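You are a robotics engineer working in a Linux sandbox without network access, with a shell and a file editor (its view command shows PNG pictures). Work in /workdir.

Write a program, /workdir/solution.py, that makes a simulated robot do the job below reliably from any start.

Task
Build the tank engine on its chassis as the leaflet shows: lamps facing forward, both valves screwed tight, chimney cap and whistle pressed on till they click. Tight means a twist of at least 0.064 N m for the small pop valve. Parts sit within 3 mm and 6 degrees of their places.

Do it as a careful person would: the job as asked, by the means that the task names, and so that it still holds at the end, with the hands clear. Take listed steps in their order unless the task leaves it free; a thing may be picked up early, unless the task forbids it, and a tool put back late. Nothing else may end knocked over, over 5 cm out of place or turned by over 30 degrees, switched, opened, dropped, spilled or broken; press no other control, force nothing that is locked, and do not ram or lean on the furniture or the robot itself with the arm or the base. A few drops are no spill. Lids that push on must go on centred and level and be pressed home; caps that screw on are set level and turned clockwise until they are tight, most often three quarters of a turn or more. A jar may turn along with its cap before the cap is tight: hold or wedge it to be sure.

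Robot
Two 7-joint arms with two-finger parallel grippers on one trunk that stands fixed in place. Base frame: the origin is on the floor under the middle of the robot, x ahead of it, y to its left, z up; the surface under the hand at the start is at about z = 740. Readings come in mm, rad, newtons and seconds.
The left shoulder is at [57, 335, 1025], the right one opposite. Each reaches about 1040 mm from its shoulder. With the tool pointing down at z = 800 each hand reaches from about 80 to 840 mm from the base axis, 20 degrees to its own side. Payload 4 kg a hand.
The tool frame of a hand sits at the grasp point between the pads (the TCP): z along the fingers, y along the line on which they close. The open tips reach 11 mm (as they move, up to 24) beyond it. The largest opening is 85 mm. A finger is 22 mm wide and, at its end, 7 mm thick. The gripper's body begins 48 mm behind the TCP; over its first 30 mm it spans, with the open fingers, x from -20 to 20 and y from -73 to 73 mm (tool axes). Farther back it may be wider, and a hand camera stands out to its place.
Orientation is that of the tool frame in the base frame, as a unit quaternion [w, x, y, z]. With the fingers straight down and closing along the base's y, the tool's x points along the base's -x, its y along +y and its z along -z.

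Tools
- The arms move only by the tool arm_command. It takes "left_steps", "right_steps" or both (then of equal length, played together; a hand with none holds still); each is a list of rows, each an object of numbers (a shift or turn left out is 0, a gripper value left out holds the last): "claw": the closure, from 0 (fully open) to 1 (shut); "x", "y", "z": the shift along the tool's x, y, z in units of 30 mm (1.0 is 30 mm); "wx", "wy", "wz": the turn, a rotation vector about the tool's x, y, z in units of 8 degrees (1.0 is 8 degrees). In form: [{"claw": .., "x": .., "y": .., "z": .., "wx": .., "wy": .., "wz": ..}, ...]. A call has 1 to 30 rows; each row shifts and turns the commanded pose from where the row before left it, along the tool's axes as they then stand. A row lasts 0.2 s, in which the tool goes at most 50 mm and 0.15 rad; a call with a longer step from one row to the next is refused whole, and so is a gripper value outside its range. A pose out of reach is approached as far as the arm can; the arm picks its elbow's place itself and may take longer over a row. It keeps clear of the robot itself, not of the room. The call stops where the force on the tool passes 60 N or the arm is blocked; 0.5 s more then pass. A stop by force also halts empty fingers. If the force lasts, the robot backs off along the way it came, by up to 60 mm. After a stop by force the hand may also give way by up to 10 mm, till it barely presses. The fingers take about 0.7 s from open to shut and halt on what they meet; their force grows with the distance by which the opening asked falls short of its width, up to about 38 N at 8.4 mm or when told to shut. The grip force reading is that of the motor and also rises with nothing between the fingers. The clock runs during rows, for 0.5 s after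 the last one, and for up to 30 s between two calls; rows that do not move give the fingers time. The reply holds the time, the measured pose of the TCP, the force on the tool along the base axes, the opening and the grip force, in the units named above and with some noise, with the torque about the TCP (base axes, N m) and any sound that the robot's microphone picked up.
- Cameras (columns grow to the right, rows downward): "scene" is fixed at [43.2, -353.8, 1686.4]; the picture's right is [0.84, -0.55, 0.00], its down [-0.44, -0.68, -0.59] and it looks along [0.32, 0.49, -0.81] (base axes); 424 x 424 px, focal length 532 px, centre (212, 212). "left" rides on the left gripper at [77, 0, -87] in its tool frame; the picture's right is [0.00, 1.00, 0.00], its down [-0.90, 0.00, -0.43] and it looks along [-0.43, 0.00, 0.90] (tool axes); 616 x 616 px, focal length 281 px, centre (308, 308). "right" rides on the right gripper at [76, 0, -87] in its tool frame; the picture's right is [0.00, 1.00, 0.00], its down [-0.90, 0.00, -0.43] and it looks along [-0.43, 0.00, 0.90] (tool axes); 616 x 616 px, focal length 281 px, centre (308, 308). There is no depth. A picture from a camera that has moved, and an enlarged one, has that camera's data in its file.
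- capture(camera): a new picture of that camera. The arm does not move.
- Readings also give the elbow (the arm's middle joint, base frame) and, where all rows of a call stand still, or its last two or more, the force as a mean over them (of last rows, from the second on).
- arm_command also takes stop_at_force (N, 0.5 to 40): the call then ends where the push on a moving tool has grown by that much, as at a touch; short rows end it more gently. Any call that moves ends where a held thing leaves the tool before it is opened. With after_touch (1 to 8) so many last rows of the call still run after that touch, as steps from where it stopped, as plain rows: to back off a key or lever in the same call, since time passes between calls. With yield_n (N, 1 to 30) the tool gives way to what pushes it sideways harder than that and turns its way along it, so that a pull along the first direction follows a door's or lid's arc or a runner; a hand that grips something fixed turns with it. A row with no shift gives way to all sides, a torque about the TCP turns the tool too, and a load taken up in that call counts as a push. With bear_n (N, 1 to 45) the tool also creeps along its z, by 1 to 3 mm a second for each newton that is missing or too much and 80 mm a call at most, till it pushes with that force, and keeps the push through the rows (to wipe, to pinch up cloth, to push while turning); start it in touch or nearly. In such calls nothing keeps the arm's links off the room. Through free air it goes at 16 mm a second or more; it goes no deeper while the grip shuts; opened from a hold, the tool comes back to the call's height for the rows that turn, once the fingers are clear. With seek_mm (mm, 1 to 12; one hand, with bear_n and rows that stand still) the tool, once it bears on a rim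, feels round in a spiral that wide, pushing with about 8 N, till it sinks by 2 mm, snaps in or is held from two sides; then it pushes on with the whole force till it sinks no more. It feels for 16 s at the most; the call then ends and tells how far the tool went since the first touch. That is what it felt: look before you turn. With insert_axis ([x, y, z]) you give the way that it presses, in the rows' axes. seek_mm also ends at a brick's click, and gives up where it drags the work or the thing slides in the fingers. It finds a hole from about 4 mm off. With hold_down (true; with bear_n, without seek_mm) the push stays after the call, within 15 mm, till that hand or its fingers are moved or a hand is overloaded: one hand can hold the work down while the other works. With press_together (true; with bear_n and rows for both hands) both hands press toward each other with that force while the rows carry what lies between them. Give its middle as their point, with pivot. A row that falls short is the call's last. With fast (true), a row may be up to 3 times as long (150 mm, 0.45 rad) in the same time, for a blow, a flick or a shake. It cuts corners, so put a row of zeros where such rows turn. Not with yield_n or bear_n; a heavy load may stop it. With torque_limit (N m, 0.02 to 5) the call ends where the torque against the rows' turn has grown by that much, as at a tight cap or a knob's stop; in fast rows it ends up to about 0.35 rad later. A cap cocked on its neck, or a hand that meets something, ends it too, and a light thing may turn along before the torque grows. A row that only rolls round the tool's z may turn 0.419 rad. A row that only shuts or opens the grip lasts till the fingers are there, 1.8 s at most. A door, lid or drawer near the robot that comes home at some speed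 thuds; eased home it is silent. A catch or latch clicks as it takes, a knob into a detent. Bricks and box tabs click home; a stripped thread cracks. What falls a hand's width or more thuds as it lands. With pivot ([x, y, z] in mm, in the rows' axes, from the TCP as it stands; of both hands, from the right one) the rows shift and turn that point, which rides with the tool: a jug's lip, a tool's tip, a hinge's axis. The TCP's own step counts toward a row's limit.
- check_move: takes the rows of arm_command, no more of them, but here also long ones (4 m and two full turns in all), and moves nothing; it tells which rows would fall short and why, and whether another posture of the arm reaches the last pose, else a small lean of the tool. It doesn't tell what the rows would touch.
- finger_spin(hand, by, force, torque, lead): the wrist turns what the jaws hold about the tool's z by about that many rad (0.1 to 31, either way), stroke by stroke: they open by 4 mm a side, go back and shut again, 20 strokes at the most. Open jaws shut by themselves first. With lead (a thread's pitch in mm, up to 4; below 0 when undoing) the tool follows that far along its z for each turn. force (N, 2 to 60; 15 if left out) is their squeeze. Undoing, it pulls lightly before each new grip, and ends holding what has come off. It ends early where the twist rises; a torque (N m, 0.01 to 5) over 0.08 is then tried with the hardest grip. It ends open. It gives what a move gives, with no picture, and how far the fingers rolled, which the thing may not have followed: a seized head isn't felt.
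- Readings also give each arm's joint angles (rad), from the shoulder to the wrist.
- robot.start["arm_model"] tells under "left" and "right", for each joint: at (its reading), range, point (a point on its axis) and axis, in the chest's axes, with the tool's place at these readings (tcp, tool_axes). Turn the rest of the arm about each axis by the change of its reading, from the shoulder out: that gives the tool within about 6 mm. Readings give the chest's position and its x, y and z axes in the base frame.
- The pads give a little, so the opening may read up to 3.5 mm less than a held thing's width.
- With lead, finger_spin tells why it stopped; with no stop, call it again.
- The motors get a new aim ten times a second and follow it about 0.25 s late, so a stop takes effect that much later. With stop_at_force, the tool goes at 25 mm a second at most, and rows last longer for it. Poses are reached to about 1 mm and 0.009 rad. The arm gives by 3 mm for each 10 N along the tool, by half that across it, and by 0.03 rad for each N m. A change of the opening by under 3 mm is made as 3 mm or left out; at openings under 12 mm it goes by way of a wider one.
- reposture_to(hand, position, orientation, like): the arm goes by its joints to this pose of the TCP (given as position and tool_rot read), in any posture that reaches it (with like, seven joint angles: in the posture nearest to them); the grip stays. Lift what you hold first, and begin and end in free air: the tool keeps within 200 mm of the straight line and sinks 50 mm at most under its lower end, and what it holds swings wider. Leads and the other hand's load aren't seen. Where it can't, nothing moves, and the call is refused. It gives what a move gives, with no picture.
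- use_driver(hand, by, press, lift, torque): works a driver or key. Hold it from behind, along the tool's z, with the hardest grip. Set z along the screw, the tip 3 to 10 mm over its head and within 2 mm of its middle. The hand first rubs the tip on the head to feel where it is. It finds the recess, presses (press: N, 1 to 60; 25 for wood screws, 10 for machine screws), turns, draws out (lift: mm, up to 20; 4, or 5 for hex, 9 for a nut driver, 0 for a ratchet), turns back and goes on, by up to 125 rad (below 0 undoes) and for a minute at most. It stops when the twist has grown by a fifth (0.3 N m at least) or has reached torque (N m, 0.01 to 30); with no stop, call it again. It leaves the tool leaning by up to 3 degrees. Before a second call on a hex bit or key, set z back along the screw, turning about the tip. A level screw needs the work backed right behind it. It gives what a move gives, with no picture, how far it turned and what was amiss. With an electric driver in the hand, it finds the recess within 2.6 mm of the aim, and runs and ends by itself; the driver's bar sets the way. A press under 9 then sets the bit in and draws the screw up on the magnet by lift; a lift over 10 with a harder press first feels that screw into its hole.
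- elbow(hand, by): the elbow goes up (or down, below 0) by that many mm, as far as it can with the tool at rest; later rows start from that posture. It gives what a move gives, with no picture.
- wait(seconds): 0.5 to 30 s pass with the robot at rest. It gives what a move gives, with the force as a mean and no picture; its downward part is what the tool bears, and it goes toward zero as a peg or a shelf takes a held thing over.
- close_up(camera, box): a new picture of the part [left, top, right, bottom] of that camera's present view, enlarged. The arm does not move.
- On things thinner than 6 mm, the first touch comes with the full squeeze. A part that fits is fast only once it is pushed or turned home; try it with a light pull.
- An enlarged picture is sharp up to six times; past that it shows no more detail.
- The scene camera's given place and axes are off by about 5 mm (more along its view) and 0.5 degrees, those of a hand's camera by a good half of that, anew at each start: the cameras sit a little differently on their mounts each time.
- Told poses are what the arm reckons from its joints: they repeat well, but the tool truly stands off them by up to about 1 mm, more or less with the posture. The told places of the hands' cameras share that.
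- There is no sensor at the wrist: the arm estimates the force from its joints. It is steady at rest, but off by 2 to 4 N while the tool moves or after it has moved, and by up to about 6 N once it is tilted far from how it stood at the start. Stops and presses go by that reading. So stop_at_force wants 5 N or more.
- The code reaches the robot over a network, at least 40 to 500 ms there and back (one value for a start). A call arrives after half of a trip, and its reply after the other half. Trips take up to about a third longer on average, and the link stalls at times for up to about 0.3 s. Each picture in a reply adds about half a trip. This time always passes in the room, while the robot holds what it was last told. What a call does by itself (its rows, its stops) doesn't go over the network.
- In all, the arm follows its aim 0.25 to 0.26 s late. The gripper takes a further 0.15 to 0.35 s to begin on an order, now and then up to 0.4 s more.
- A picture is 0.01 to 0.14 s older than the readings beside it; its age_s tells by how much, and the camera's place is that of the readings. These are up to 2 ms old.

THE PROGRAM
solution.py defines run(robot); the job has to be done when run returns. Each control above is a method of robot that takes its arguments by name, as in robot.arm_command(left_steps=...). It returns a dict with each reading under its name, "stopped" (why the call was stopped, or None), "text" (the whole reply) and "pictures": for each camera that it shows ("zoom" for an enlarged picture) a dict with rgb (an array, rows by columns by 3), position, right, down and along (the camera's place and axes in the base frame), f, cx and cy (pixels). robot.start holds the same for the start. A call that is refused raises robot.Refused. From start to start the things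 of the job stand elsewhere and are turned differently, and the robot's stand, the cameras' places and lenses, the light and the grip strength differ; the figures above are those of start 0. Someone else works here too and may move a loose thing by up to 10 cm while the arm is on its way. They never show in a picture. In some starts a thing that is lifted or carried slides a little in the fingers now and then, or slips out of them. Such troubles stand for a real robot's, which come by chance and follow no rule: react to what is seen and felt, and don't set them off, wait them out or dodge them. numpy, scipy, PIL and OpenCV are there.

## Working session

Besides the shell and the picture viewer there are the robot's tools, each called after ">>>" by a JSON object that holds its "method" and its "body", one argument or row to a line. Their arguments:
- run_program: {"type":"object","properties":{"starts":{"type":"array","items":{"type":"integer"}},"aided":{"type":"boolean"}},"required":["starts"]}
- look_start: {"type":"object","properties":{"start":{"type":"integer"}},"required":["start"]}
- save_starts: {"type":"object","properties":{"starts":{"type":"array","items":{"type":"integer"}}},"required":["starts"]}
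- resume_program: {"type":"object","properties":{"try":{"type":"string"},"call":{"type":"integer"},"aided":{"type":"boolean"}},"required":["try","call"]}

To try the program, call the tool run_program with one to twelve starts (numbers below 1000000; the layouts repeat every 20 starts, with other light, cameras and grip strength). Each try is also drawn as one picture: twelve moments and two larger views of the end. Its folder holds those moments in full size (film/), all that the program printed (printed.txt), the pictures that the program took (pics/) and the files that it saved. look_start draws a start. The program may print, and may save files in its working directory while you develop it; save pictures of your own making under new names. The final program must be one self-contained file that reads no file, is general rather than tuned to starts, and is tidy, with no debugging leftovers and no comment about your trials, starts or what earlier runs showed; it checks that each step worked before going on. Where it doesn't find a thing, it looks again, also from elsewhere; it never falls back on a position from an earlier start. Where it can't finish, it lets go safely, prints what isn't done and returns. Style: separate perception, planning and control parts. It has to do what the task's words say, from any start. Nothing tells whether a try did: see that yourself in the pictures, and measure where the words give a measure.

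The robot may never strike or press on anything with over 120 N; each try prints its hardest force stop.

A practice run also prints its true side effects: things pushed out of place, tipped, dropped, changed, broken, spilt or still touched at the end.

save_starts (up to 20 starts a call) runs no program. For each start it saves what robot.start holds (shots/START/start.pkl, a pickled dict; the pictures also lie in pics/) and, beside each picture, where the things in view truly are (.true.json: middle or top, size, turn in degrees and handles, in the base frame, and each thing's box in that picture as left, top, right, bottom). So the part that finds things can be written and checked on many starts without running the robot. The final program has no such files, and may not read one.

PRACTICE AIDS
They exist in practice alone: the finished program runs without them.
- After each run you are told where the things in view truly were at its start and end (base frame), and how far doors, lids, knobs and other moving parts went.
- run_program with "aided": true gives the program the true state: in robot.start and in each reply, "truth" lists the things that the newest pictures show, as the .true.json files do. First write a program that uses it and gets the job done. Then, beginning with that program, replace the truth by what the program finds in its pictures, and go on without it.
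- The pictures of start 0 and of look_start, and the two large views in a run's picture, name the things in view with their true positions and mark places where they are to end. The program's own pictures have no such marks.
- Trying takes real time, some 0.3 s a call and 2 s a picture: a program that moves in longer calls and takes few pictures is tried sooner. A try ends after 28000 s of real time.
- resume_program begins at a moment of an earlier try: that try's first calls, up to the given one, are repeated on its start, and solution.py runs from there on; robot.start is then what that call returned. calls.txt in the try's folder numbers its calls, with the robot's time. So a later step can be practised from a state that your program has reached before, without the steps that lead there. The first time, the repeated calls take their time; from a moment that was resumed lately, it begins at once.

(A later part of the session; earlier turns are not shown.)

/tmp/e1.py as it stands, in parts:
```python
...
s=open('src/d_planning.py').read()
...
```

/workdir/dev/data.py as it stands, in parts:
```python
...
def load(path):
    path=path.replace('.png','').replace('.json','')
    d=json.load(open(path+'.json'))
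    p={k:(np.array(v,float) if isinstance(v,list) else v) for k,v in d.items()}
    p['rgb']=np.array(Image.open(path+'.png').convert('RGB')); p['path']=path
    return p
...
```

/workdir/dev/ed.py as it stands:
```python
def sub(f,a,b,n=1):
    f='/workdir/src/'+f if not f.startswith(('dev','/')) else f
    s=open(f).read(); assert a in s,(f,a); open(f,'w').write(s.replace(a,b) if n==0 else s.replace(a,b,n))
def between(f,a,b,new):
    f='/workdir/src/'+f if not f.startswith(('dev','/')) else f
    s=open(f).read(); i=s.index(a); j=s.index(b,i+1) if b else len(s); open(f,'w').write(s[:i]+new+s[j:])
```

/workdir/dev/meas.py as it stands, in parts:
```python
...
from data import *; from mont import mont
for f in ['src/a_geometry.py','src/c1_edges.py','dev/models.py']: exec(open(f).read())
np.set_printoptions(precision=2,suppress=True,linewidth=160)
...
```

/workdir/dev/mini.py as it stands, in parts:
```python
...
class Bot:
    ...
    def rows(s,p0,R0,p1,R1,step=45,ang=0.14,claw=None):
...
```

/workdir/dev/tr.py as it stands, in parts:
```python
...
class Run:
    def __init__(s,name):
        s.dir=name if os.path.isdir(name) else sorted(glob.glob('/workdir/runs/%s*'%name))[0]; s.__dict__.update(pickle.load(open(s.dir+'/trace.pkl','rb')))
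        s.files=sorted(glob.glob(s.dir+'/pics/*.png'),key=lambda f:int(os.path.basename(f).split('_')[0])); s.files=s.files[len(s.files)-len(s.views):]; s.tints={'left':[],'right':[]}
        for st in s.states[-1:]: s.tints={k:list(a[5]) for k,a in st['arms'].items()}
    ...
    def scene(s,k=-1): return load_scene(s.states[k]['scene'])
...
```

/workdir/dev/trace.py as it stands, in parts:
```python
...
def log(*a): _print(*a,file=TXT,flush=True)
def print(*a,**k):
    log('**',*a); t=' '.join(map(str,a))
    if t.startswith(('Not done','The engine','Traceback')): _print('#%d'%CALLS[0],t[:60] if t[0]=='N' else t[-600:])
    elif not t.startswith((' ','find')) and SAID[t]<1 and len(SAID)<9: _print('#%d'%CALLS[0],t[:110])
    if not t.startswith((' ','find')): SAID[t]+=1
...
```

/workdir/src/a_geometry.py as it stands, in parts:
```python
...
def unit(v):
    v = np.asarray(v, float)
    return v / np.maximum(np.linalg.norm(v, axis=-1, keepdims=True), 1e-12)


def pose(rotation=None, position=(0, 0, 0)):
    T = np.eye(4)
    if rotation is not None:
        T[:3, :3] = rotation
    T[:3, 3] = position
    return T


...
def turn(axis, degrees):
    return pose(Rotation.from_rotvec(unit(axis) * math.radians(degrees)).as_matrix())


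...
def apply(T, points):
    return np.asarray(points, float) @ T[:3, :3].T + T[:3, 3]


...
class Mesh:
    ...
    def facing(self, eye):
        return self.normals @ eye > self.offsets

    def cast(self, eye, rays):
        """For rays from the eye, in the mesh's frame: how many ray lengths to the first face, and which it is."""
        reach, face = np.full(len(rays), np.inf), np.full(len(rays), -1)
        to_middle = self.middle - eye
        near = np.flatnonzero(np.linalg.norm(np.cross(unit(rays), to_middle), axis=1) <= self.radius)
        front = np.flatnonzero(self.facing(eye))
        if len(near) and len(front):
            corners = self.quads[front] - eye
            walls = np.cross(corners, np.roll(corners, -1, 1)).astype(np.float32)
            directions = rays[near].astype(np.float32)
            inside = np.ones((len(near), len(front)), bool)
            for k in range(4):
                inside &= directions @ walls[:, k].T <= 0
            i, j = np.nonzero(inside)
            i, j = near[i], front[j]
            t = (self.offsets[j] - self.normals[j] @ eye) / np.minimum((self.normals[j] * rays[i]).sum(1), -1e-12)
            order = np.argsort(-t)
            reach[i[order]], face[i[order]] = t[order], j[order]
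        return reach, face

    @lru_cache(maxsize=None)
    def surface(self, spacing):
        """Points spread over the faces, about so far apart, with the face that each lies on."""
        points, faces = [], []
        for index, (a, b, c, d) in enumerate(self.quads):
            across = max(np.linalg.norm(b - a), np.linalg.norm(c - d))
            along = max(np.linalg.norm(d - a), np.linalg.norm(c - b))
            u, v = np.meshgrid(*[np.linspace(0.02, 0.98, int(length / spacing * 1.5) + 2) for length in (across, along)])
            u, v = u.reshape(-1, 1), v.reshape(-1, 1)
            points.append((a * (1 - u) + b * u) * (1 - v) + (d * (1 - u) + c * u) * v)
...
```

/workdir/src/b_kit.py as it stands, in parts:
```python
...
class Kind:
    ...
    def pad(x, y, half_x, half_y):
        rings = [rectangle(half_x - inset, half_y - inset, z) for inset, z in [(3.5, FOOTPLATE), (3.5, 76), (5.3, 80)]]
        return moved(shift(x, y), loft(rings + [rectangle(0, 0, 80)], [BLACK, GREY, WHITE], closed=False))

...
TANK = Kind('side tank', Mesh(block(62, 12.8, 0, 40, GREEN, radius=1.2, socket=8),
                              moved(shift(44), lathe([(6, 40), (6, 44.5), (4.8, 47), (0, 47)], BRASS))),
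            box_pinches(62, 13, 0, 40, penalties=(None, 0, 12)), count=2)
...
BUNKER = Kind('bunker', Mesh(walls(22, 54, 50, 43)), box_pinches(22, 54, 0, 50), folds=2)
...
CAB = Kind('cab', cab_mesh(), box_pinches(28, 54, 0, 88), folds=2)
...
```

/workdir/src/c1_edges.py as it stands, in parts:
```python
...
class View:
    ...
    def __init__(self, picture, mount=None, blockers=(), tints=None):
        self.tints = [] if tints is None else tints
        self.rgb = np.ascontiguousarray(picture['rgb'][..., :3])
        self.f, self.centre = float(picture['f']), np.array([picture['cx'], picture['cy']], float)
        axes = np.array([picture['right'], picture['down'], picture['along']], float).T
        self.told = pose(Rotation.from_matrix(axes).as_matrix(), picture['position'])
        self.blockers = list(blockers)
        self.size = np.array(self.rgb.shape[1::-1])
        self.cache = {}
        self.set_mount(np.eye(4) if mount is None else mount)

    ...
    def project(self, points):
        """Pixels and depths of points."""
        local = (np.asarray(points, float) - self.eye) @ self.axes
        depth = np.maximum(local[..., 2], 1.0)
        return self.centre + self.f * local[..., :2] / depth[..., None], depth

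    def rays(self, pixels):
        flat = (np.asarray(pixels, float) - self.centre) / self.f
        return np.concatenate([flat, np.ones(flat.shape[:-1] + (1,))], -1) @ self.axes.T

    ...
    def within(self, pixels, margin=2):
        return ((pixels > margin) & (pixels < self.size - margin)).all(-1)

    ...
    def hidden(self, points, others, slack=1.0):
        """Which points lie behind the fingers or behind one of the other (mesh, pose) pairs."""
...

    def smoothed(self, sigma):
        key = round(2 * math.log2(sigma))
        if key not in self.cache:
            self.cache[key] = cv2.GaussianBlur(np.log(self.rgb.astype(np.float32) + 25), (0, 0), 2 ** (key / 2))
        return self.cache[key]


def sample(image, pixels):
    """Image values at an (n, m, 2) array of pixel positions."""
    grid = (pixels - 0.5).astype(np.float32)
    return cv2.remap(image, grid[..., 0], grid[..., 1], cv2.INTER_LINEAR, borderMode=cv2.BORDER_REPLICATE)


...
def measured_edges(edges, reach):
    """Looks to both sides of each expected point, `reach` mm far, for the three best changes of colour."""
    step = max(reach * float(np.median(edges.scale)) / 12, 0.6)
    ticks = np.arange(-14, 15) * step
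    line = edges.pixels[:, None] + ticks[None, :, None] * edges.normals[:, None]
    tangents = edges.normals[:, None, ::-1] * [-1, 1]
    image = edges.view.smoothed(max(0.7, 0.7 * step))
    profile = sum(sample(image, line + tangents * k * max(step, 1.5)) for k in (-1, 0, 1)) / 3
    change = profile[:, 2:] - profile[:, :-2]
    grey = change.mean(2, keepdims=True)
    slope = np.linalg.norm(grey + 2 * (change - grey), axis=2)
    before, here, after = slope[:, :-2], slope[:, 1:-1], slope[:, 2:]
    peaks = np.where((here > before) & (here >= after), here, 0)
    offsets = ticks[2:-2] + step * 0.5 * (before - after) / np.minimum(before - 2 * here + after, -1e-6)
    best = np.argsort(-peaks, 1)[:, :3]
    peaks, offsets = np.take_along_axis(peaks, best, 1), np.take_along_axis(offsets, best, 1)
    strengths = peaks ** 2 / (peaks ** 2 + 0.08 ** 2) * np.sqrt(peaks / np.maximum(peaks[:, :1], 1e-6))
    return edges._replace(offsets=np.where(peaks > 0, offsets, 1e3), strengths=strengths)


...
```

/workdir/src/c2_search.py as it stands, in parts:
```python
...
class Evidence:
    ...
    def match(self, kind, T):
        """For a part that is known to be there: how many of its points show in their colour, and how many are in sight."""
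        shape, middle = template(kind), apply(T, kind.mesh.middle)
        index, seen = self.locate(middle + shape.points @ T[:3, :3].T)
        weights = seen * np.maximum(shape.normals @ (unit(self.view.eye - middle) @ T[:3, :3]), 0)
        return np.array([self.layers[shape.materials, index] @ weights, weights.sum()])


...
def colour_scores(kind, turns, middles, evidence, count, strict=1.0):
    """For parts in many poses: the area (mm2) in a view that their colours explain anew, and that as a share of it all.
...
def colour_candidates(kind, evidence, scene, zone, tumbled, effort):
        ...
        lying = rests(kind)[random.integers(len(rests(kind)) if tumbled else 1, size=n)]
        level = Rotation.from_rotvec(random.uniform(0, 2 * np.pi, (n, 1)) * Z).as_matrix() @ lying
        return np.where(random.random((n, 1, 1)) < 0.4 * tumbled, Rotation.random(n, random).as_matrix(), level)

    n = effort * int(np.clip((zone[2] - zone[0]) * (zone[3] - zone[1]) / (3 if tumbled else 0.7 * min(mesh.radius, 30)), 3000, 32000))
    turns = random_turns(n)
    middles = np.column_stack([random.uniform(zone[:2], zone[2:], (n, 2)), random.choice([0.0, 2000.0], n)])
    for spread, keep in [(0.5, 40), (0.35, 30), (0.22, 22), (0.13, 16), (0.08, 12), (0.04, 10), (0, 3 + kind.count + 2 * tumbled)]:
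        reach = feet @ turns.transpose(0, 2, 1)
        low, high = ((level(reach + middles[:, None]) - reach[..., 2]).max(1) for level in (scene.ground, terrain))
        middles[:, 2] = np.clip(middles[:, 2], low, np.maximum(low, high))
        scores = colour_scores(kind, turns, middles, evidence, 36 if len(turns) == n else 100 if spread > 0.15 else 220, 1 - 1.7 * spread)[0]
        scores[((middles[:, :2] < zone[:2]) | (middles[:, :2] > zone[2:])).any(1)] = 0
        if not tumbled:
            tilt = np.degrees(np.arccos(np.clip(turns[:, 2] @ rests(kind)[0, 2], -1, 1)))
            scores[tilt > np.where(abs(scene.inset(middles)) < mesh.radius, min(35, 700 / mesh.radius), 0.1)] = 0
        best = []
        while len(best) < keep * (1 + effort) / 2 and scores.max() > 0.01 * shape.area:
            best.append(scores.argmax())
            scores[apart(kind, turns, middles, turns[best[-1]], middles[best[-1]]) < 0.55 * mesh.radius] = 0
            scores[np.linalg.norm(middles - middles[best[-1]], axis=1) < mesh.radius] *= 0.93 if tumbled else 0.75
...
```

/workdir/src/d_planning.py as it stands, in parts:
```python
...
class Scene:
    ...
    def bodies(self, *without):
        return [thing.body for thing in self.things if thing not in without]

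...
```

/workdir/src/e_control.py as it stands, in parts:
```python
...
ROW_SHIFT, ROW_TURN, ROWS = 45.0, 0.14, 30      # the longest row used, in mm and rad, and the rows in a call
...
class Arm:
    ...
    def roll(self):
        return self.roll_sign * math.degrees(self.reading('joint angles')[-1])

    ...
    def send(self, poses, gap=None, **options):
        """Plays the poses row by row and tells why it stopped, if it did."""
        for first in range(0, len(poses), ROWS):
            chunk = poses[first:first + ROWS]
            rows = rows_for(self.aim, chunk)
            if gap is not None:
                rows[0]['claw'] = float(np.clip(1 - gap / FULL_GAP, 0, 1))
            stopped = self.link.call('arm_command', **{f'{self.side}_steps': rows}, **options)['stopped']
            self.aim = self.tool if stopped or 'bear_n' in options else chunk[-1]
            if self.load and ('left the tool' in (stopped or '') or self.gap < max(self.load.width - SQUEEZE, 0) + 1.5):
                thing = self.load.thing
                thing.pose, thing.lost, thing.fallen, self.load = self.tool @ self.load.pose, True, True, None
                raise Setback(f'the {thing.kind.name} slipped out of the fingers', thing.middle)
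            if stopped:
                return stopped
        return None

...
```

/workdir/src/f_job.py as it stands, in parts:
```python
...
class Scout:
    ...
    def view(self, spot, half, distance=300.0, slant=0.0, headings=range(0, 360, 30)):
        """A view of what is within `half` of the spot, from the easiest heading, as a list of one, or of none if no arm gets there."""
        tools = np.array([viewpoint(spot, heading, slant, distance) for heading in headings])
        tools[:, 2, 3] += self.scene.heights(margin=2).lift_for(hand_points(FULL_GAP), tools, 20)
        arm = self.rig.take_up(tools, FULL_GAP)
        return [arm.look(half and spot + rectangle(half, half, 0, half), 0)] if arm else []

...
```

View /workdir/runs/026_start6/film.png

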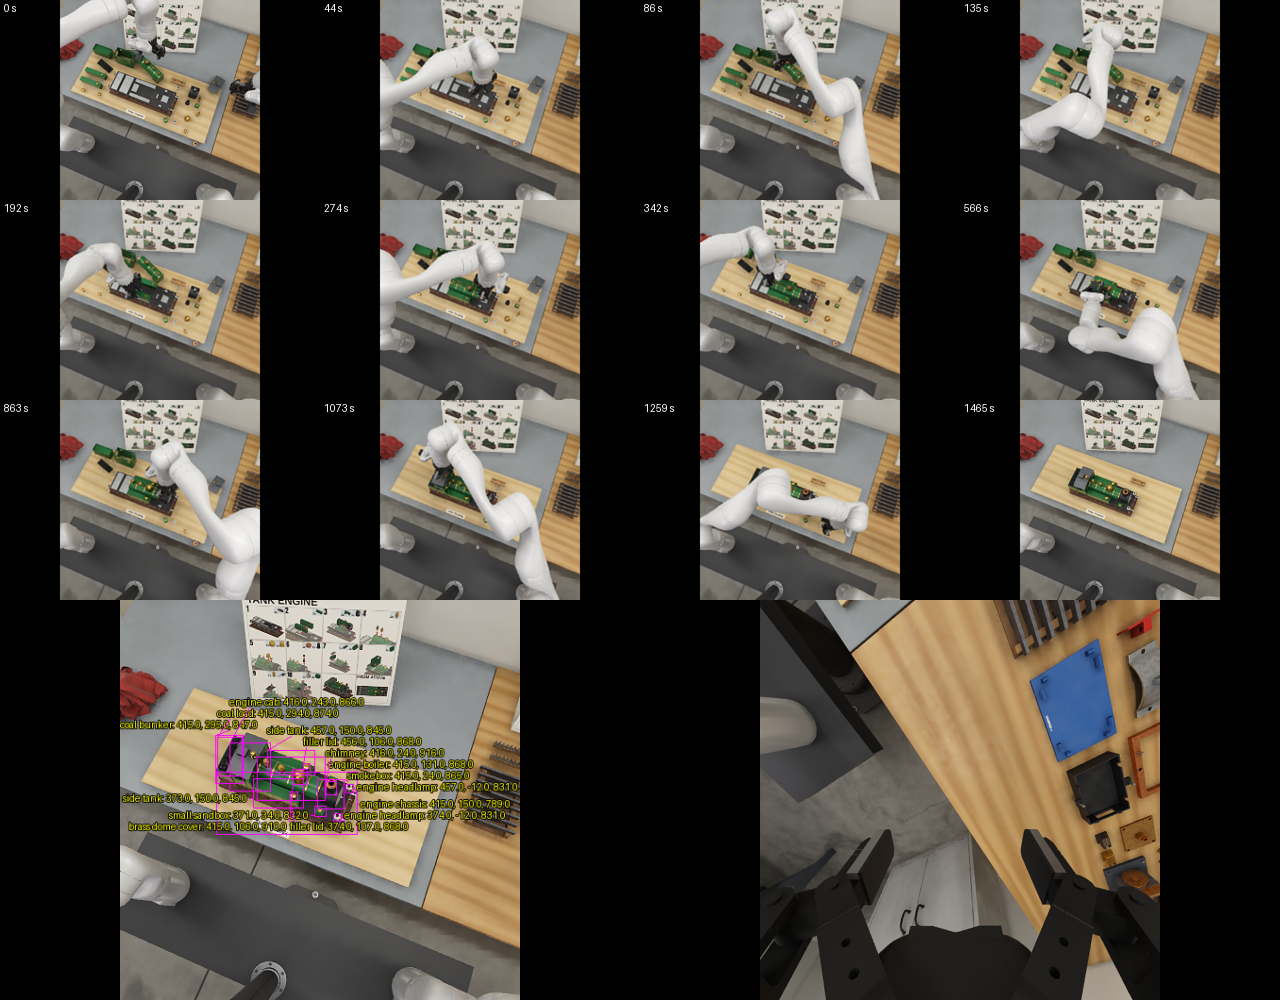

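```bash
cd /workdir; cat > /tmp/e2.py <<'E'
exec(open('/workdir/dev/ed.py').read())
between('c2_search.py','        reach = feet @ turns.transpose(0, 2, 1)','        scores[((middles[:, :2] < zone','''        scores, count = np.zeros(len(turns)), 36 if len(turns) == n else 100 if spread > 0.15 else 220
        for batch in batches(len(turns), 2000):
            reach = feet @ turns[batch].transpose(0, 2, 1)
            low, high = ((level(reach + middles[batch, None]) - reach[..., 2]).max(1) for level in (scene.ground, terrain))
            middles[batch, 2] = np.clip(middles[batch, 2], low, np.maximum(low, high))
            scores[batch] = colour_scores(kind, turns[batch], middles[batch], evidence, count, 1 - 1.7 * spread)[0]
''')
sub('a_geometry.py','def pose(rotation','''def batches(count, size):
    """Slices that take a long array piece by piece, to spare memory."""
    return [slice(first, first + size) for first in range(0, count, size)]


def pose(rotation''')
between('a_geometry.py','        if len(near) and len(front):','    @lru_cache(maxsize=None)\n    def surface','''        corners = self.quads[front] - eye
        walls = np.cross(corners, np.roll(corners, -1, 1)).astype(np.float32) if len(near) else None
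        for batch in batches(len(near), 4000):
            directions = rays[near[batch]].astype(np.float32)
            inside = np.ones((len(directions), len(front)), bool)
            for k in range(4):
                inside &= directions @ walls[:, k].T <= 0
            i, j = np.nonzero(inside)
            i, j = near[batch][i], front[j]
            t = (self.offsets[j] - self.normals[j] @ eye) / np.minimum((self.normals[j] * rays[i]).sum(1), -1e-12)
            order = np.argsort(-t)
            reach[i[order]], face[i[order]] = t[order], j[order]
        return reach, face

''')
sub('a_geometry.py','''        front = np.flatnonzero(self.facing(eye))
''','''        if not len(near):
            return reach, face
        front = np.flatnonzero(self.facing(eye))
''')
sub('a_geometry.py',".astype(np.float32) if len(near) else None",".astype(np.float32)")
between('c1_edges.py','    def smoothed(self, sigma):','def sample(','''    @lru_cache(maxsize=16)
    def smoothed(self, level):
        """The logarithm of the colours, blurred over 2 ** (level / 2) pixels."""
        return cv2.GaussianBlur(np.log(self.rgb.astype(np.float32) + 25), (0, 0), 2 ** (level / 2))


''')
sub('c1_edges.py','        self.cache = {}\n','')
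sub('c1_edges.py','edges.view.smoothed(max(0.7, 0.7 * step))','edges.view.smoothed(round(2 * math.log2(max(0.7, 0.7 * step))))')
sub('e_control.py','''        for first in range(0, len(poses), ROWS):
            chunk = poses[first:first + ROWS]
''','''        for batch in batches(len(poses), ROWS):
            chunk = poses[batch]
''')
E
python /tmp/e2.py; sed -i 's/for k in (1,4,14):/for k in (1,4,5,14):/; s/next_move(s,LEAFLET\[k\])/next_move(s,[x for x in LEAFLET if x.name==r.states[k]["name"]][0])/' /tmp/m1.py; python /tmp/m1.py
```

```text
loaded rss 87 peak 87 cpu 0.7
run rss 87 peak 87 cpu 0.7
12
views rss 105 peak 105 cpu 1.0
found rss 247 peak 394 cpu 51.1
22 0
effort 3 rss 309 peak 395 cpu 82.6
plan rss 313 peak 395 cpu 86.2
plan rss 314 peak 395 cpu 90.4
plan rss 314 peak 395 cpu 94.7
plan rss 314 peak 395 cpu 96.8
```

```bash
cd /workdir; cat > dev/endpics.py <<'E'
exec(open('/workdir/dev/tr.py').read())
ims=[]
for name in sys.argv[1:]:
    d=sorted(glob.glob('/workdir/runs/%s'%name))[0]
    fs=sorted(glob.glob(d+'/pics/*.png'),key=lambda f:int(os.path.basename(f).split('_')[0]))[-6:]
    row=[cv2.resize(load(fs[i])['rgb'][::-1,::-1,:3].copy(),(330,330),interpolation=cv2.INTER_AREA) for i in (0,4)]
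    im=np.hstack(row); cv2.putText(im,name,(5,16),0,.55,(255,0,255),2); ims.append(im)
while len(ims)%2: ims.append(ims[0]*0)
cv2.imwrite('/workdir/view/a.png',np.vstack([np.hstack(ims[i:i+2]) for i in range(0,len(ims),2)])[...,::-1])
E
python dev/endpics.py 026_start{6,7,8,9,11,12,13}; cat > dev/sum.sh <<'E'
# one-line digest per run
for d in "$@"; do echo "$(basename $d): $(grep '^\*\*' $d/trace.txt | sed 's/^\*\* *//' | python3 -c "
import sys,re
out=[];last=None
for l in sys.stdin:
    l=l.strip()
    m=re.match(r'PUT (.*) \[(.*)\]',l)
    if m:
        v=[float(x) for x in m[2].split()]
        if v[2]>(6.3 if 'valve' in m[1] else 3.5) or max(abs(v[0]),abs(v[1]))>1.5: out.append('PUT %s %s'%(m[1],v))
    elif l.startswith('SPIN'): out.append('S'+l[5]+l.split()[-1])
    elif l.startswith('LAGS'): out.append('L%d:%s'%(len(l.split('[')[1].split(']')[0].split()),l.split(']')[0].split()[-1]))
    elif l.startswith('PRESS'): out.append('P'+l[6]+'/'.join(l.split()[2:]))
    else: out.append(l[:130])
print('; '.join(out))")"; done
E
bash dev/sum.sh runs/026_start{6,7,8,9,11,12,13}
```

```text
026_start6: find[1] views [11, 22] of 21 NOT ['cab'] leads [('cab', '[597 353 793]', 0.58), ('cab', '[633 335 790]', 0.53)] 59s; SF2.4; ST0.8; L4:2.5; PUT front valve [-0.4, 0.8, 27.4]; SF2.3; ST0.9; L2:2.8; PT1/1.1; PT1/1.4; The engine is built.
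026_start7: find[1] views [11, 22] of 21 NOT ['cab'] leads [('cab', '[628 382 795]', 0.52)] 34s; SF2.4; ST0.7; L2:3.3; SF2.0; ST0.9; L4:5.3; PT1/0.6; bunker: the bunker slipped out of the fingers; bunker: the bunker slipped out of the fingers; PT1/1.1; The engine is built.
026_start8: find[1] views [11, 22] of 21 NOT ['cab', 'chimney cap'] leads [('cab', '[689 292 791]', 0.66), ('chimney cap', '[348 -233 755]', 0; SF2.5; ST1.1; L4:3.2; SF2.0; ST1.0; L2:2.9; PT1/0.6; PT1/1.2; The engine is built.
026_start9: left side tank: the side tank is not where it was; SF2.2; ST0.5; L4:3.3; SF2.3; ST1.0; L4:3.6; PT1/0.6; PT1/1.1; The engine is built.
026_start11: find[1] views [11, 22] of 21 NOT ['cab'] leads [('cab', '[678 328 794]', 0.72)] 46s; SF2.5; ST0.8; L4:3.4; SF2.3; ST0.8; L4:3.2; PT1/1.8; PUT whistle [-0.6, 0.1, 9.0]; PT1/2.1; The engine is built.
026_start12: find[1] views [11, 22] of 21 NOT ['chimney'] leads [('chimney', '[608 -32 767]', 0.73), ('chimney', '[720 379 761]', 0.5)] 50s; SF1.9; ST0.2; L4:6.7; SF2.4; ST0.6; L3:2.5; PT1/0.7; PUT whistle [1.8, 1.1, 6.0]; PUT whistle [0.9, 0.9, 5.6]; PUT whistle [-0.1, -0.6, 5.8]; PUT whistle [-0.3, 0.3, 7.3]; PT1/0.8; The engine is built.
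026_start13: find[1] views [11, 22] of 21 NOT ['cab', 'chimney', 'lamp', 'lamp'] leads [('lamp', '[376 -38 761]', 0.75), ('lamp', '[376 -38 761; SF2.2; ST0.3; L4:4.7; SF2.0; ST0.7; L4:4.7; chimney cap: the chimney cap is not where it was; PT1/1.1; PT1/1.9; The engine is built.
```

View /workdir/view/a.png

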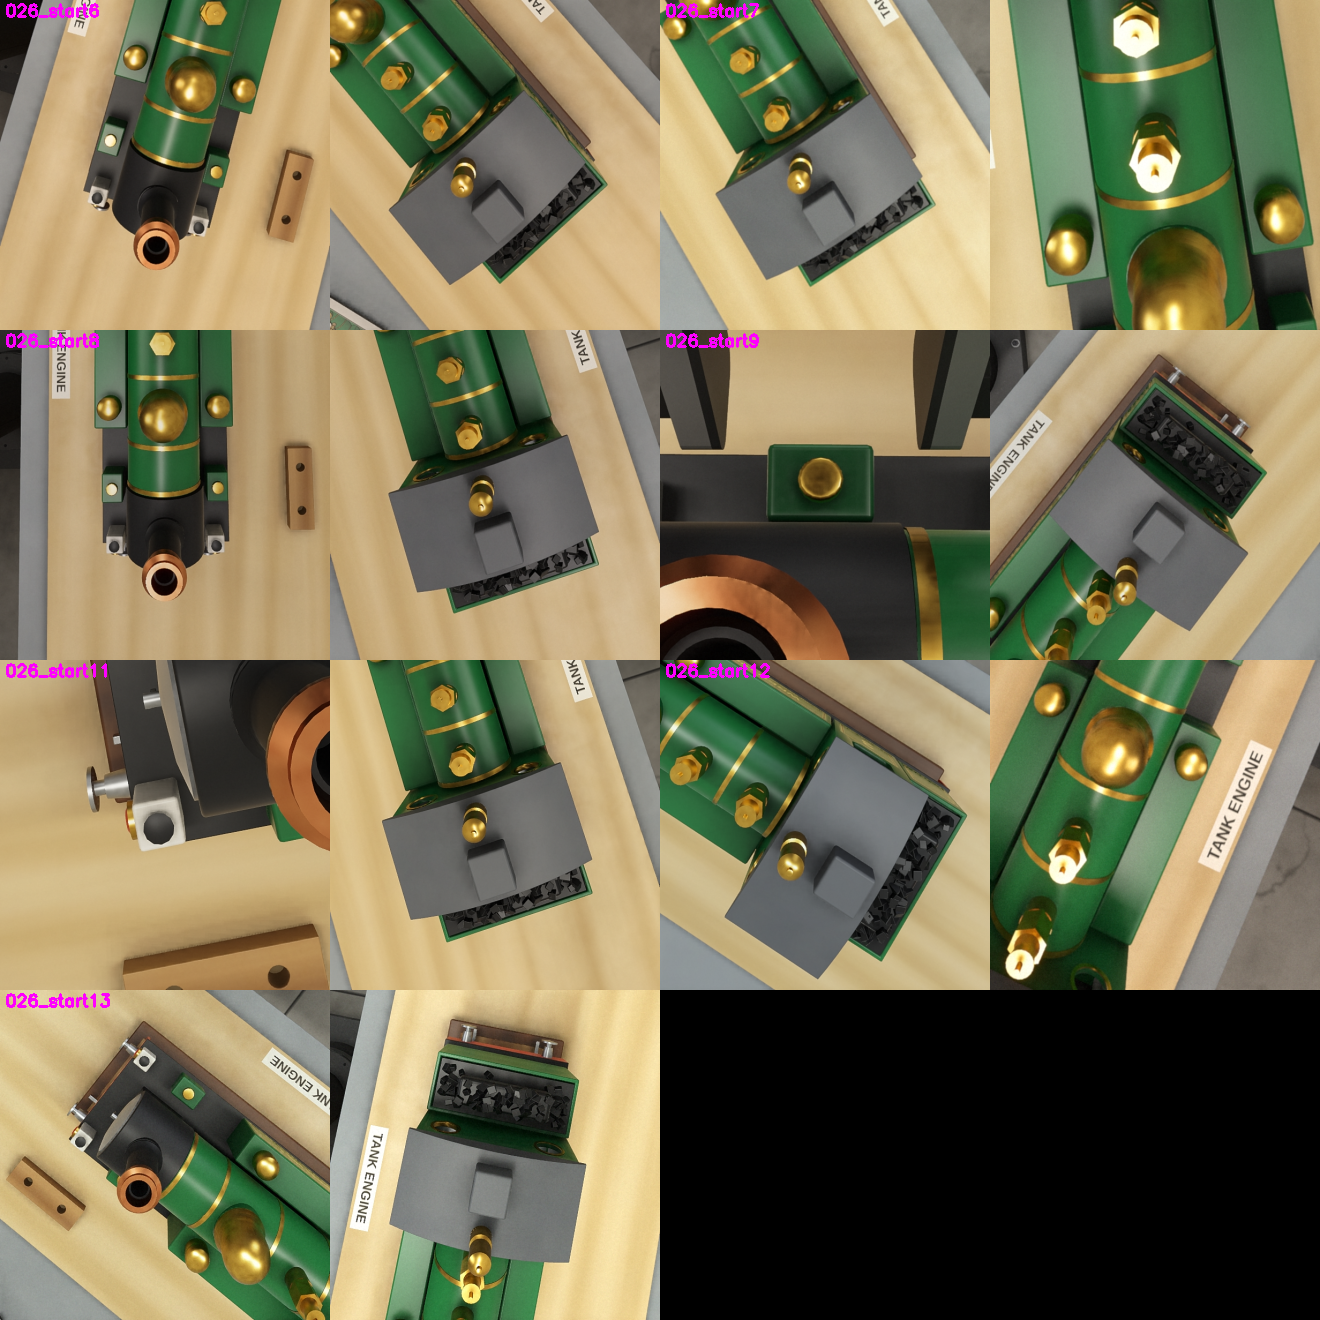

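```bash
cd /workdir; cat > /tmp/t7.py <<'E'
exec(open('/workdir/dev/tr.py').read())
# unwrap the four outer walls of the cab from the best views in a run
def walls_of(name):
    r=Run(name); s=r.scene(0); cab=[t for t in s.things if t.kind is CAB][0]
    k=[i for i,st in enumerate(r.states) if st['name']=='cab'][0]; last=r.states[k]['pics']
    out=[]
    for a,hw,d in [(0,54,28),(90,28,54),(180,54,28),(270,28,54)]:
        u,v=np.meshgrid(np.arange(-hw-4,hw+4,.33),np.arange(92,-4,-.33))
        P=apply(cab.pose@turn(Z,a),np.stack([0*u+d,u,v],-1)); n=(cab.pose@turn(Z,a))[:3,0]; c=P.mean((0,1))
        best=None
        for i in range(0,min(last+2,60)):
            w=r.view(i); px,dep=w.project(P[::40,::40]); 
            if w.within(px).mean()<.9: continue
            q=(unit(w.eye-c)@n)*w.f/dep.mean()
            if best is None or q>best[0]: best=(q,w)
        out.append(sample(best[1].rgb,best[1].project(P)[0]))
    return np.hstack(out)
cv2.imwrite('/workdir/view/a.png',np.vstack([walls_of(n) for n in ('026_start6','026_start7','026_start8','026_start13')])[...,::-1])
E
python /tmp/t7.py; ls runs/003_start0/pics runs/007_start0/pics | head -80
```

```text
runs/003_start0/pics:
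000_left.json
000_left.png
000_right.json
000_right.png
000_scene.json
000_scene.png
002_left.json
002_left.png
004_left.json
004_left.png
005_zoom.json
005_zoom.png
006_zoom.json
006_zoom.png
008_zoom.json
008_zoom.png
009_zoom.json
009_zoom.png
010_zoom.json
010_zoom.png
011_zoom.json
011_zoom.png
012_zoom.json
012_zoom.png
013_zoom.json
013_zoom.png
014_zoom.json
014_zoom.png
015_zoom.json
015_zoom.png
016_zoom.json
016_zoom.png
018_zoom.json
018_zoom.png

runs/007_start0/pics:
000_left.json
000_left.png
000_right.json
000_right.png
000_scene.json
000_scene.png
003_right.json
003_right.png
004_zoom.json
004_zoom.png
006_zoom.json
006_zoom.png
007_zoom.json
007_zoom.png
008_zoom.json
008_zoom.png
009_zoom.json
009_zoom.png
010_zoom.json
010_zoom.png
011_zoom.json
011_zoom.png
014_right.json
014_right.png
015_zoom.json
015_zoom.png
016_zoom.json
016_zoom.png
017_zoom.json
017_zoom.png
018_zoom.json
018_zoom.png
019_zoom.json
019_zoom.png
020_zoom.json
020_zoom.png
021_zoom.json
021_zoom.png
024_right.json
024_right.png
025_zoom.json
025_zoom.png
026_zoom.json
```

View /workdir/view/a.png

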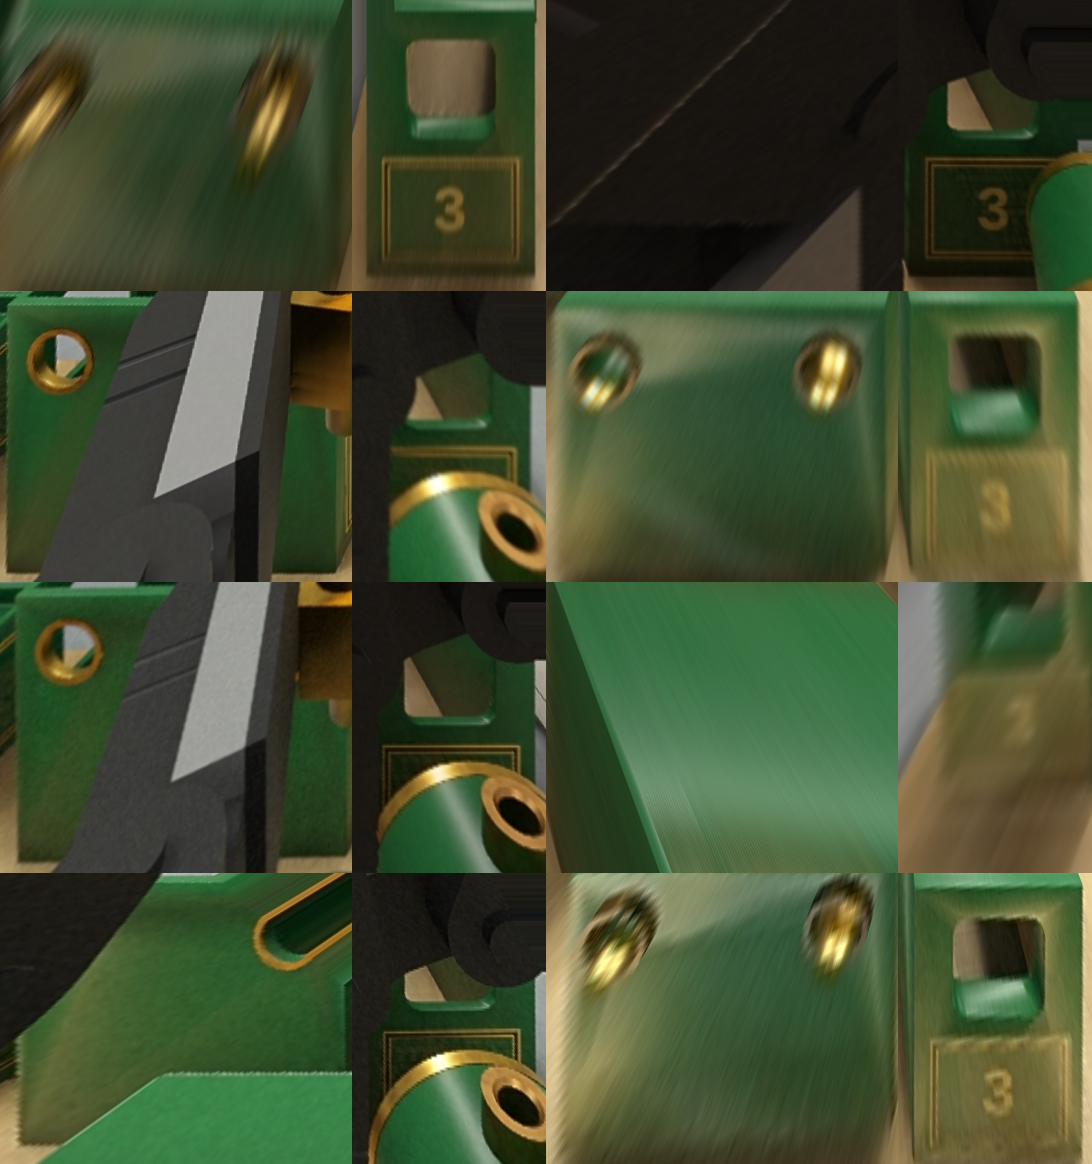

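```bash
cd /workdir; cat > /tmp/t7.py <<'E'
exec(open('/workdir/dev/tr.py').read())
def faces(name,kind,sides,H,upto):
    r=Run(name); s=r.scene(0); rows=[]
    last=r.states[upto]['pics']; V=[r.view(i) for i in range(last)]
    for th in [t for t in s.things if t.kind is kind]:
        out=[]
        for a,hw,d in sides:
            u,v=np.meshgrid(np.arange(-hw-4,hw+4,.4),np.arange(H+4,-4,-.4))
            P=apply(th.pose@turn(Z,a),np.stack([0*u+d,u,v],-1)); n=(th.pose@turn(Z,a))[:3,0]; c=P.mean((0,1))
            best=None
            for w in V:
                pts=P[15:-10:20,15:-10:20].reshape(-1,3); px,dep=w.project(pts)
                if w.within(px).mean()<.8: continue
                q=(unit(w.eye-c)@n)*min(w.f/dep.mean(),3)*(1-w.hidden(pts,s.bodies(th)).mean())**3
                if best is None or q>best[0]: best=(q,w)
            out.append(sample(best[1].rgb,best[1].project(P)[0]))
        rows.append(np.hstack(out))
    return np.hstack(rows)
a=[faces(n,TANK,[(90,62,13),(270,62,13)],40,0) for n in ('026_start6','026_start7','026_start8','026_start12','026_start13')]
b=[faces(n,BUNKER,[(0,54,22),(90,22,54),(180,54,22),(270,22,54)],50,0) for n in ('026_start6','026_start7','026_start12')]
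b=[np.pad(x,((0,0),(0,a[0].shape[1]-x.shape[1]),(0,0))) for x in b]
cv2.imwrite('/workdir/view/a.png',np.vstack(a+b)[...,::-1])
E
python /tmp/t7.py
```

```text
(no output)
```

View /workdir/view/a.png

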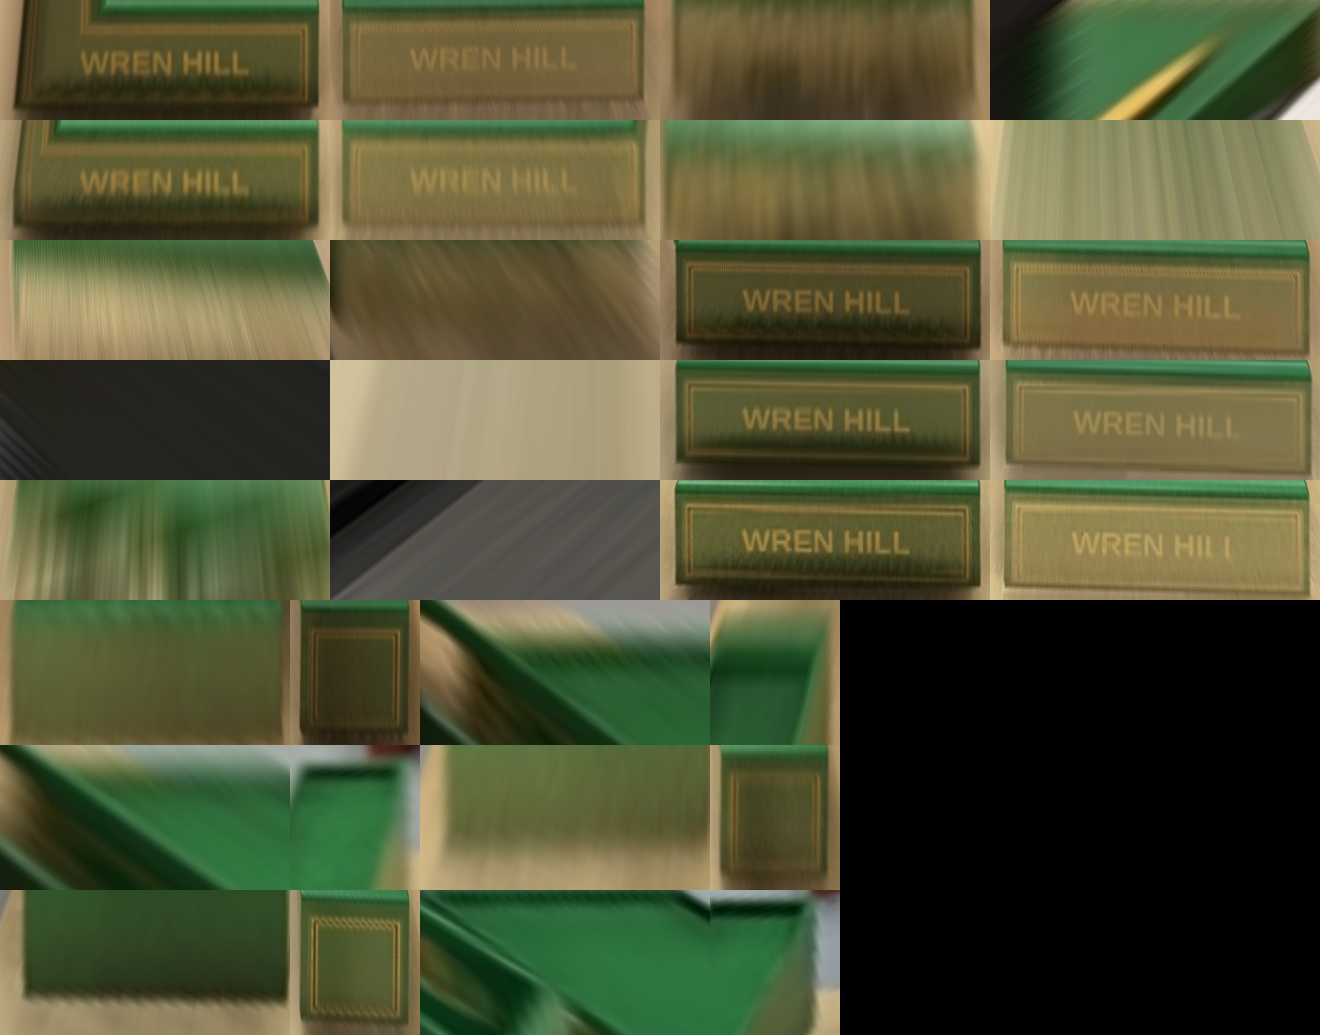

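```bash
cd /workdir; cat dev/t.sh; grep -n "PUT front valve\|^==" runs/026_start6/trace.txt | sed -n 5,12p; awk '/== .*front valve/{f++} f==1' runs/026_start6/trace.txt | cut -c1-210 | head -60
```

```text
#!/bin/bash
# t.sh run fromcall tocall [grep-v pattern]
d=$(ls -d /workdir/runs/$1* | head -1)
awk -v a=$2 -v b=$3 '{ if (match($0,/^   #[0-9]+/)) c=substr($0,5,RLENGTH-4)+0; if (c>=a && c<=b) print }' $d/trace.txt | grep -v "${4:-zzzz}" | sed 's/ arm_ / /; s/ stop=8.0/ s/; s/  */ /g; s/-0\.0\b/0/g; s/\b0\.0\b/0/g' | cut -c1-190
185:== [4] rear valve  call 182
214:== [5] rear valve  call 206
248:== [6] front valve  call 230
281:**   PUT front valve [-0.4  0.8 27.4]
306:**   PUT front valve [-0.7 -0.4  5.4]
312:== [7] front valve  call 274
341:== [8] left filler lid  call 295
389:== [9] right filler lid  call 327
== [6] front valve  call 230
  plan valve right cost 72 w 16.2 take[16 p4.0 yaw -3 lean 30] leave[39 p4.0 yaw -165 lean 60] tip [-0.0 0.0 7.9] to [415 152 917] 1.8s
   #232 arm_ l n12  t477 [353.6 655.4 1077.7] F [-2 0 -1] q[-0.9 0.3 -0.1 1.4 0.0 1.5 0.8] g 24.1 0.0  
   #236 arm_ r n30  t485 [502.4 -149.5 823.5] F [-0 -0 1] q[1.0 0.6 0.6 2.2 1.0 -0.0 1.5] g 24.8 0.0  
   #237 arm_ r n1  t486 [502.4 -148.9 821.7] F [0 0 1] q g 24.8 0.0  
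  fine valve s0.86 g0.85 m1.29
  read valve [521.8 -152.6 756.0] yaw 177 tilt 90 s0.86 g0.85 m1.29 
  fit[59] confirm valve [54] at [521.8 -152.6 755.9] d [0.0 0.0 -0.0] [0.0 0.0 0.0] sup 0.84 n326 
   #239 arm_ r n1  t488 [502.7 -150.0 821.8] F [0 -1 1] q g 24.8 0.0  
   #240 arm_ r n8 stop=8.0 t491 [502.2 -150.1 791.0] F [-2 0 0] q g 24.8 0.0  
   #241 arm_ r n2 stop=8.0 t492 [502.5 -150.8 783.3] F [-1 1 1] q g 24.8 0.1  
   #242 arm_ r n2 stop=8.0 t493 [502.5 -150.0 776.9] F [0 2 2] q g 24.8 0.1  
  fine valve s0.89 g0.67 m1.23
  fit[60] confirm valve [55] at [521.9 -152.4 755.9] d [0.1 0.0 -0.1] [0.0 0.0 0.2] sup 0.89 n220 
   #244 arm_ r n1  t496 [502.5 -150.0 777.1] F [0 1 1] q g 15.9 26.4  
   #245 check ["row 21, 22 (row 21: the arm would meet the robot's body; short by 9.0 mm and 0.087 rad; another posture of the arm reaches the last pose)"]
   #247 arm_ r n30  t507 [394.2 147.8 957.4] F [-2 -0 -0] q[1.6 2.1 2.9 2.0 1.2 -1.8 3.1] g 15.9 26.0  
  fit[61] fitted valve [56] at [415.1 153.1 937.1] d [1.6 0.5 0.1] [-0.4 0.5 0.3] sup 0.78 n554 
  fit[62] fitted valve [56] at [414.5 153.0 939.2] d [1.1 0.4 2.2] [-0.1 -0.6 0.3] sup 0.86 n560 
  fit[63] fitted valve [56] at [414.6 153.0 938.9] d [4.3 1.3 3.4] [3.5 -13.7 0.2] sup 0.86 n558 
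  fit[64] fitted valve [56] at [417.3 153.8 939.3] d [1.0 0.4 -0.0] [0.9 -3.1 0.1] sup 0.43 n535 
  fit[65] fitted valve [56] at [418.9 154.2 934.6] d [5.4 1.7 3.5] [4.4 -15.5 0.1] sup 0.40 n505 
  fit[66] fitted valve [56] at [415.0 153.1 937.8] d [4.8 1.4 8.3] [3.4 -13.4 0.3] sup 0.85 n550 
  fit[67] fitted valve [56] at [419.8 154.4 936.6] d [3.5 1.1 3.3] [2.6 -10.1 0.0] sup 0.44 n449 
  fit[68] seen_place boiler [56] at [415.7 130.6 822.0] d [0.5 0.7 -0.0] [0.0 0.0 -0.1] sup 0.61 n64 
   #249 arm_ r n2  t509 [394.8 148.0 952.6] F [-0 0 1] q g 15.9 26.3  
  fit[69] fitted valve [57] at [414.8 153.2 934.1] d [-0.1 0.1 -0.0] [-0.2 -0.1 0.3] sup 0.87 n547 
  fit[70] seen_place boiler [57] at [415.9 130.6 822.0] d [0.7 0.7 -0.0] [0.0 -0.0 -0.0] sup 0.60 n63 
   #251 arm_ r n1  t511 [394.8 148.0 952.4] F [-0 -0 1] q g 15.9 25.8  
   #252 arm_ r n4 stop=8.0 t512 [395.3 148.7 941.8] F [-1 1 2] q g 15.9 26.6  
   #253 arm_ r n3 stop=8.0 t513 [395.4 148.6 941.9] F [-2 1 2] q g 15.9 26.6  {'right hand out of reach, approached as far as the arm can': "row 1 (row 1: the arm would meet the robot's body; short by 3.0 mm an
   #254 arm_ r n4 stop=8.0 t514 [395.4 148.6 941.9] F [-1 1 2] q g 15.9 26.1  {'right hand out of reach, approached as far as the arm can': "row 1 (row 1: the arm would meet the robot's body; short by 4.0 mm an
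   #255 arm_ r n15 stop=8.0 t518 [395.4 148.6 941.9] F [-1 1 2] q g 15.9 25.8  
**   PUT front valve [-0.4  0.8 27.4]
   #256 arm_ r n5  t521 [393.5 151.5 1008.6] F [1 -0 0] q g 15.9 26.8  
   refused reposture_to was refused: it found no way there; nothing moved {'hand': 'right', 'position': [556.2946237126689, 73.47140727697905, 1270.947505223135], 'orientation': [-0.47145761137895675, 0.7071588
   refused reposture_to was refused: it found no way there; nothing moved {'hand': 'right', 'position': [335.5307116270796, -555.6166654223183, 1077.364533566592], 'orientation': [0.0003907218226917455, 0.79293
   refused reposture_to was refused: it found no way there; nothing moved {'hand': 'right', 'position': [426.9627582749217, 150.18794270831154, 1074.0160052178207], 'orientation': [-0.17508903402249962, 0.86696
   refused reposture_to was refused: it found no way there; nothing moved {'hand': 'right', 'position': [557.0583574827541, -15.277820747477563, 1181.4720029060486], 'orientation': [-0.26033627598787584, 0.7728
   refused reposture_to was refused: it found no way there; nothing moved {'hand': 'right', 'position': [335.5307116270796, -555.6166654223183, 1077.364533566592], 'orientation': [0.0003907218226917455, 0.79293
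   refused reposture_to was refused: it found no way there; nothing moved {'hand': 'right', 'position': [448.3673826214826, 137.60446714324277, 986.0668437978655], 'orientation': [-0.06812594292361303, 0.876560
   #257 repo r n0 like=[1.2 1.6 2.6 1.9 0.8 -1.3 2.9] t538 [628.4 -29.7 1277.2] F [-2 -0 -0] q[1.6 0.4 1.2 1.9 2.7 0.5 2.4] g 15.9 26.2  
   #258 repo r n0 like=[0.9 1.2 2.2 2.0 0.5 -0.7 2.7] t542 [629.1 -469.7 1388.7] F [-1 1 4] q[0.3 0.1 0.3 2.0 2.5 1.1 1.8] g 15.9 26.1  
   refused reposture_to was refused: it found no way there; nothing moved {'hand': 'right', 'position': [418.4695884633548, -757.1939029025484, 1178.6325123990277], 'orientation': [0.41580071679701897, 0.408841
   refused reposture_to was refused: it found no way there; nothing moved {'hand': 'right', 'position': [335.5307116270796, -555.6166654223183, 1077.364533566592], 'orientation': [0.0003907218226917455, 0.79293
   #259 repo r n0 like=[0.2 0.1 0.3 2.0 2.3 1.1 1.8] t544 [595.5 -538.6 1389.6] F [-1 1 2] q[0.2 0.1 0.3 2.0 2.3 1.1 1.8] g 15.9 26.3  
   #260 repo r n0 like=[0.0 0.1 0.2 1.9 1.7 1.2 1.8] t548 [461.9 -691.0 1308.9] F [0 1 2] q[0.0 0.1 0.2 1.9 1.7 1.2 1.8] g 15.9 25.9  
   #261 repo r n0 like=[-0.2 0.1 0.1 1.8 1.2 1.3 1.8] t551 [336.7 -718.8 1193.2] F [1 1 3] q[-0.2 0.1 0.2 1.8 1.1 1.3 1.8] g 15.9 26.2  
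   #262 repo r n0 like=[-0.5 0.1 0.1 1.7 0.6 1.3 1.8] t553 [290.0 -650.9 1097.4] F [0 -1 2] q[-0.4 0.1 0.1 1.7 0.6 1.3 1.8] g 15.9 26.0  
   #263 repo r n0 like=[-0.7 0.1 0.0 1.6 0.0 1.4 1.8] t556 [335.6 -555.9 1077.1] F [0 -2 0] q[-0.7 0.1 0.0 1.6 -0.0 1.4 1.8] g 15.9 26.2  
   #265 arm_ r n26  t566 [394.4 148.2 951.7] F [0 -2 1] q[1.0 0.7 -0.5 1.9 1.7 1.2 -2.4] g 15.9 26.6  
  fit[71] fitted valve [58] at [414.3 153.3 933.2] d [-0.1 -0.1 -0.0] [-0.1 -0.1 0.2] sup 0.86 n554 
  fit[72] seen_place boiler [58] at [415.8 130.8 822.0] d [0.6 0.9 -0.0] [0.0 0.0 -0.0] sup 0.62 n66 
   #267 arm_ r n1  t568 [395.4 148.3 951.9] F [0 -1 1] q g 15.9 26.9  
   #268 arm_ r n4 stop=8.0 t569 [395.4 148.5 938.5] F [-2 1 2] q g 15.9 25.9  
   #269 arm_ r n2 stop=8.0 t570 [395.9 148.1 931.8] F [0 -1 1] q g 15.9 26.5  
   #270 arm_ r n2 stop=8.0 t572 [396.0 148.1 925.8] F [-1 -1 1] q g 15.9 26.6  
   #271 arm_ r n9 stop=8.0 t574 [395.1 147.7 919.9] F [-0 -1 2] q g 15.9 25.4 row 8: TOUCH 
**   PUT front valve [-0.7 -0.4  5.4]
   #272 arm_ r n1  t575 [395.1 147.7 920.0] F [-0 -1 2] q g 24.8 0.1  
```

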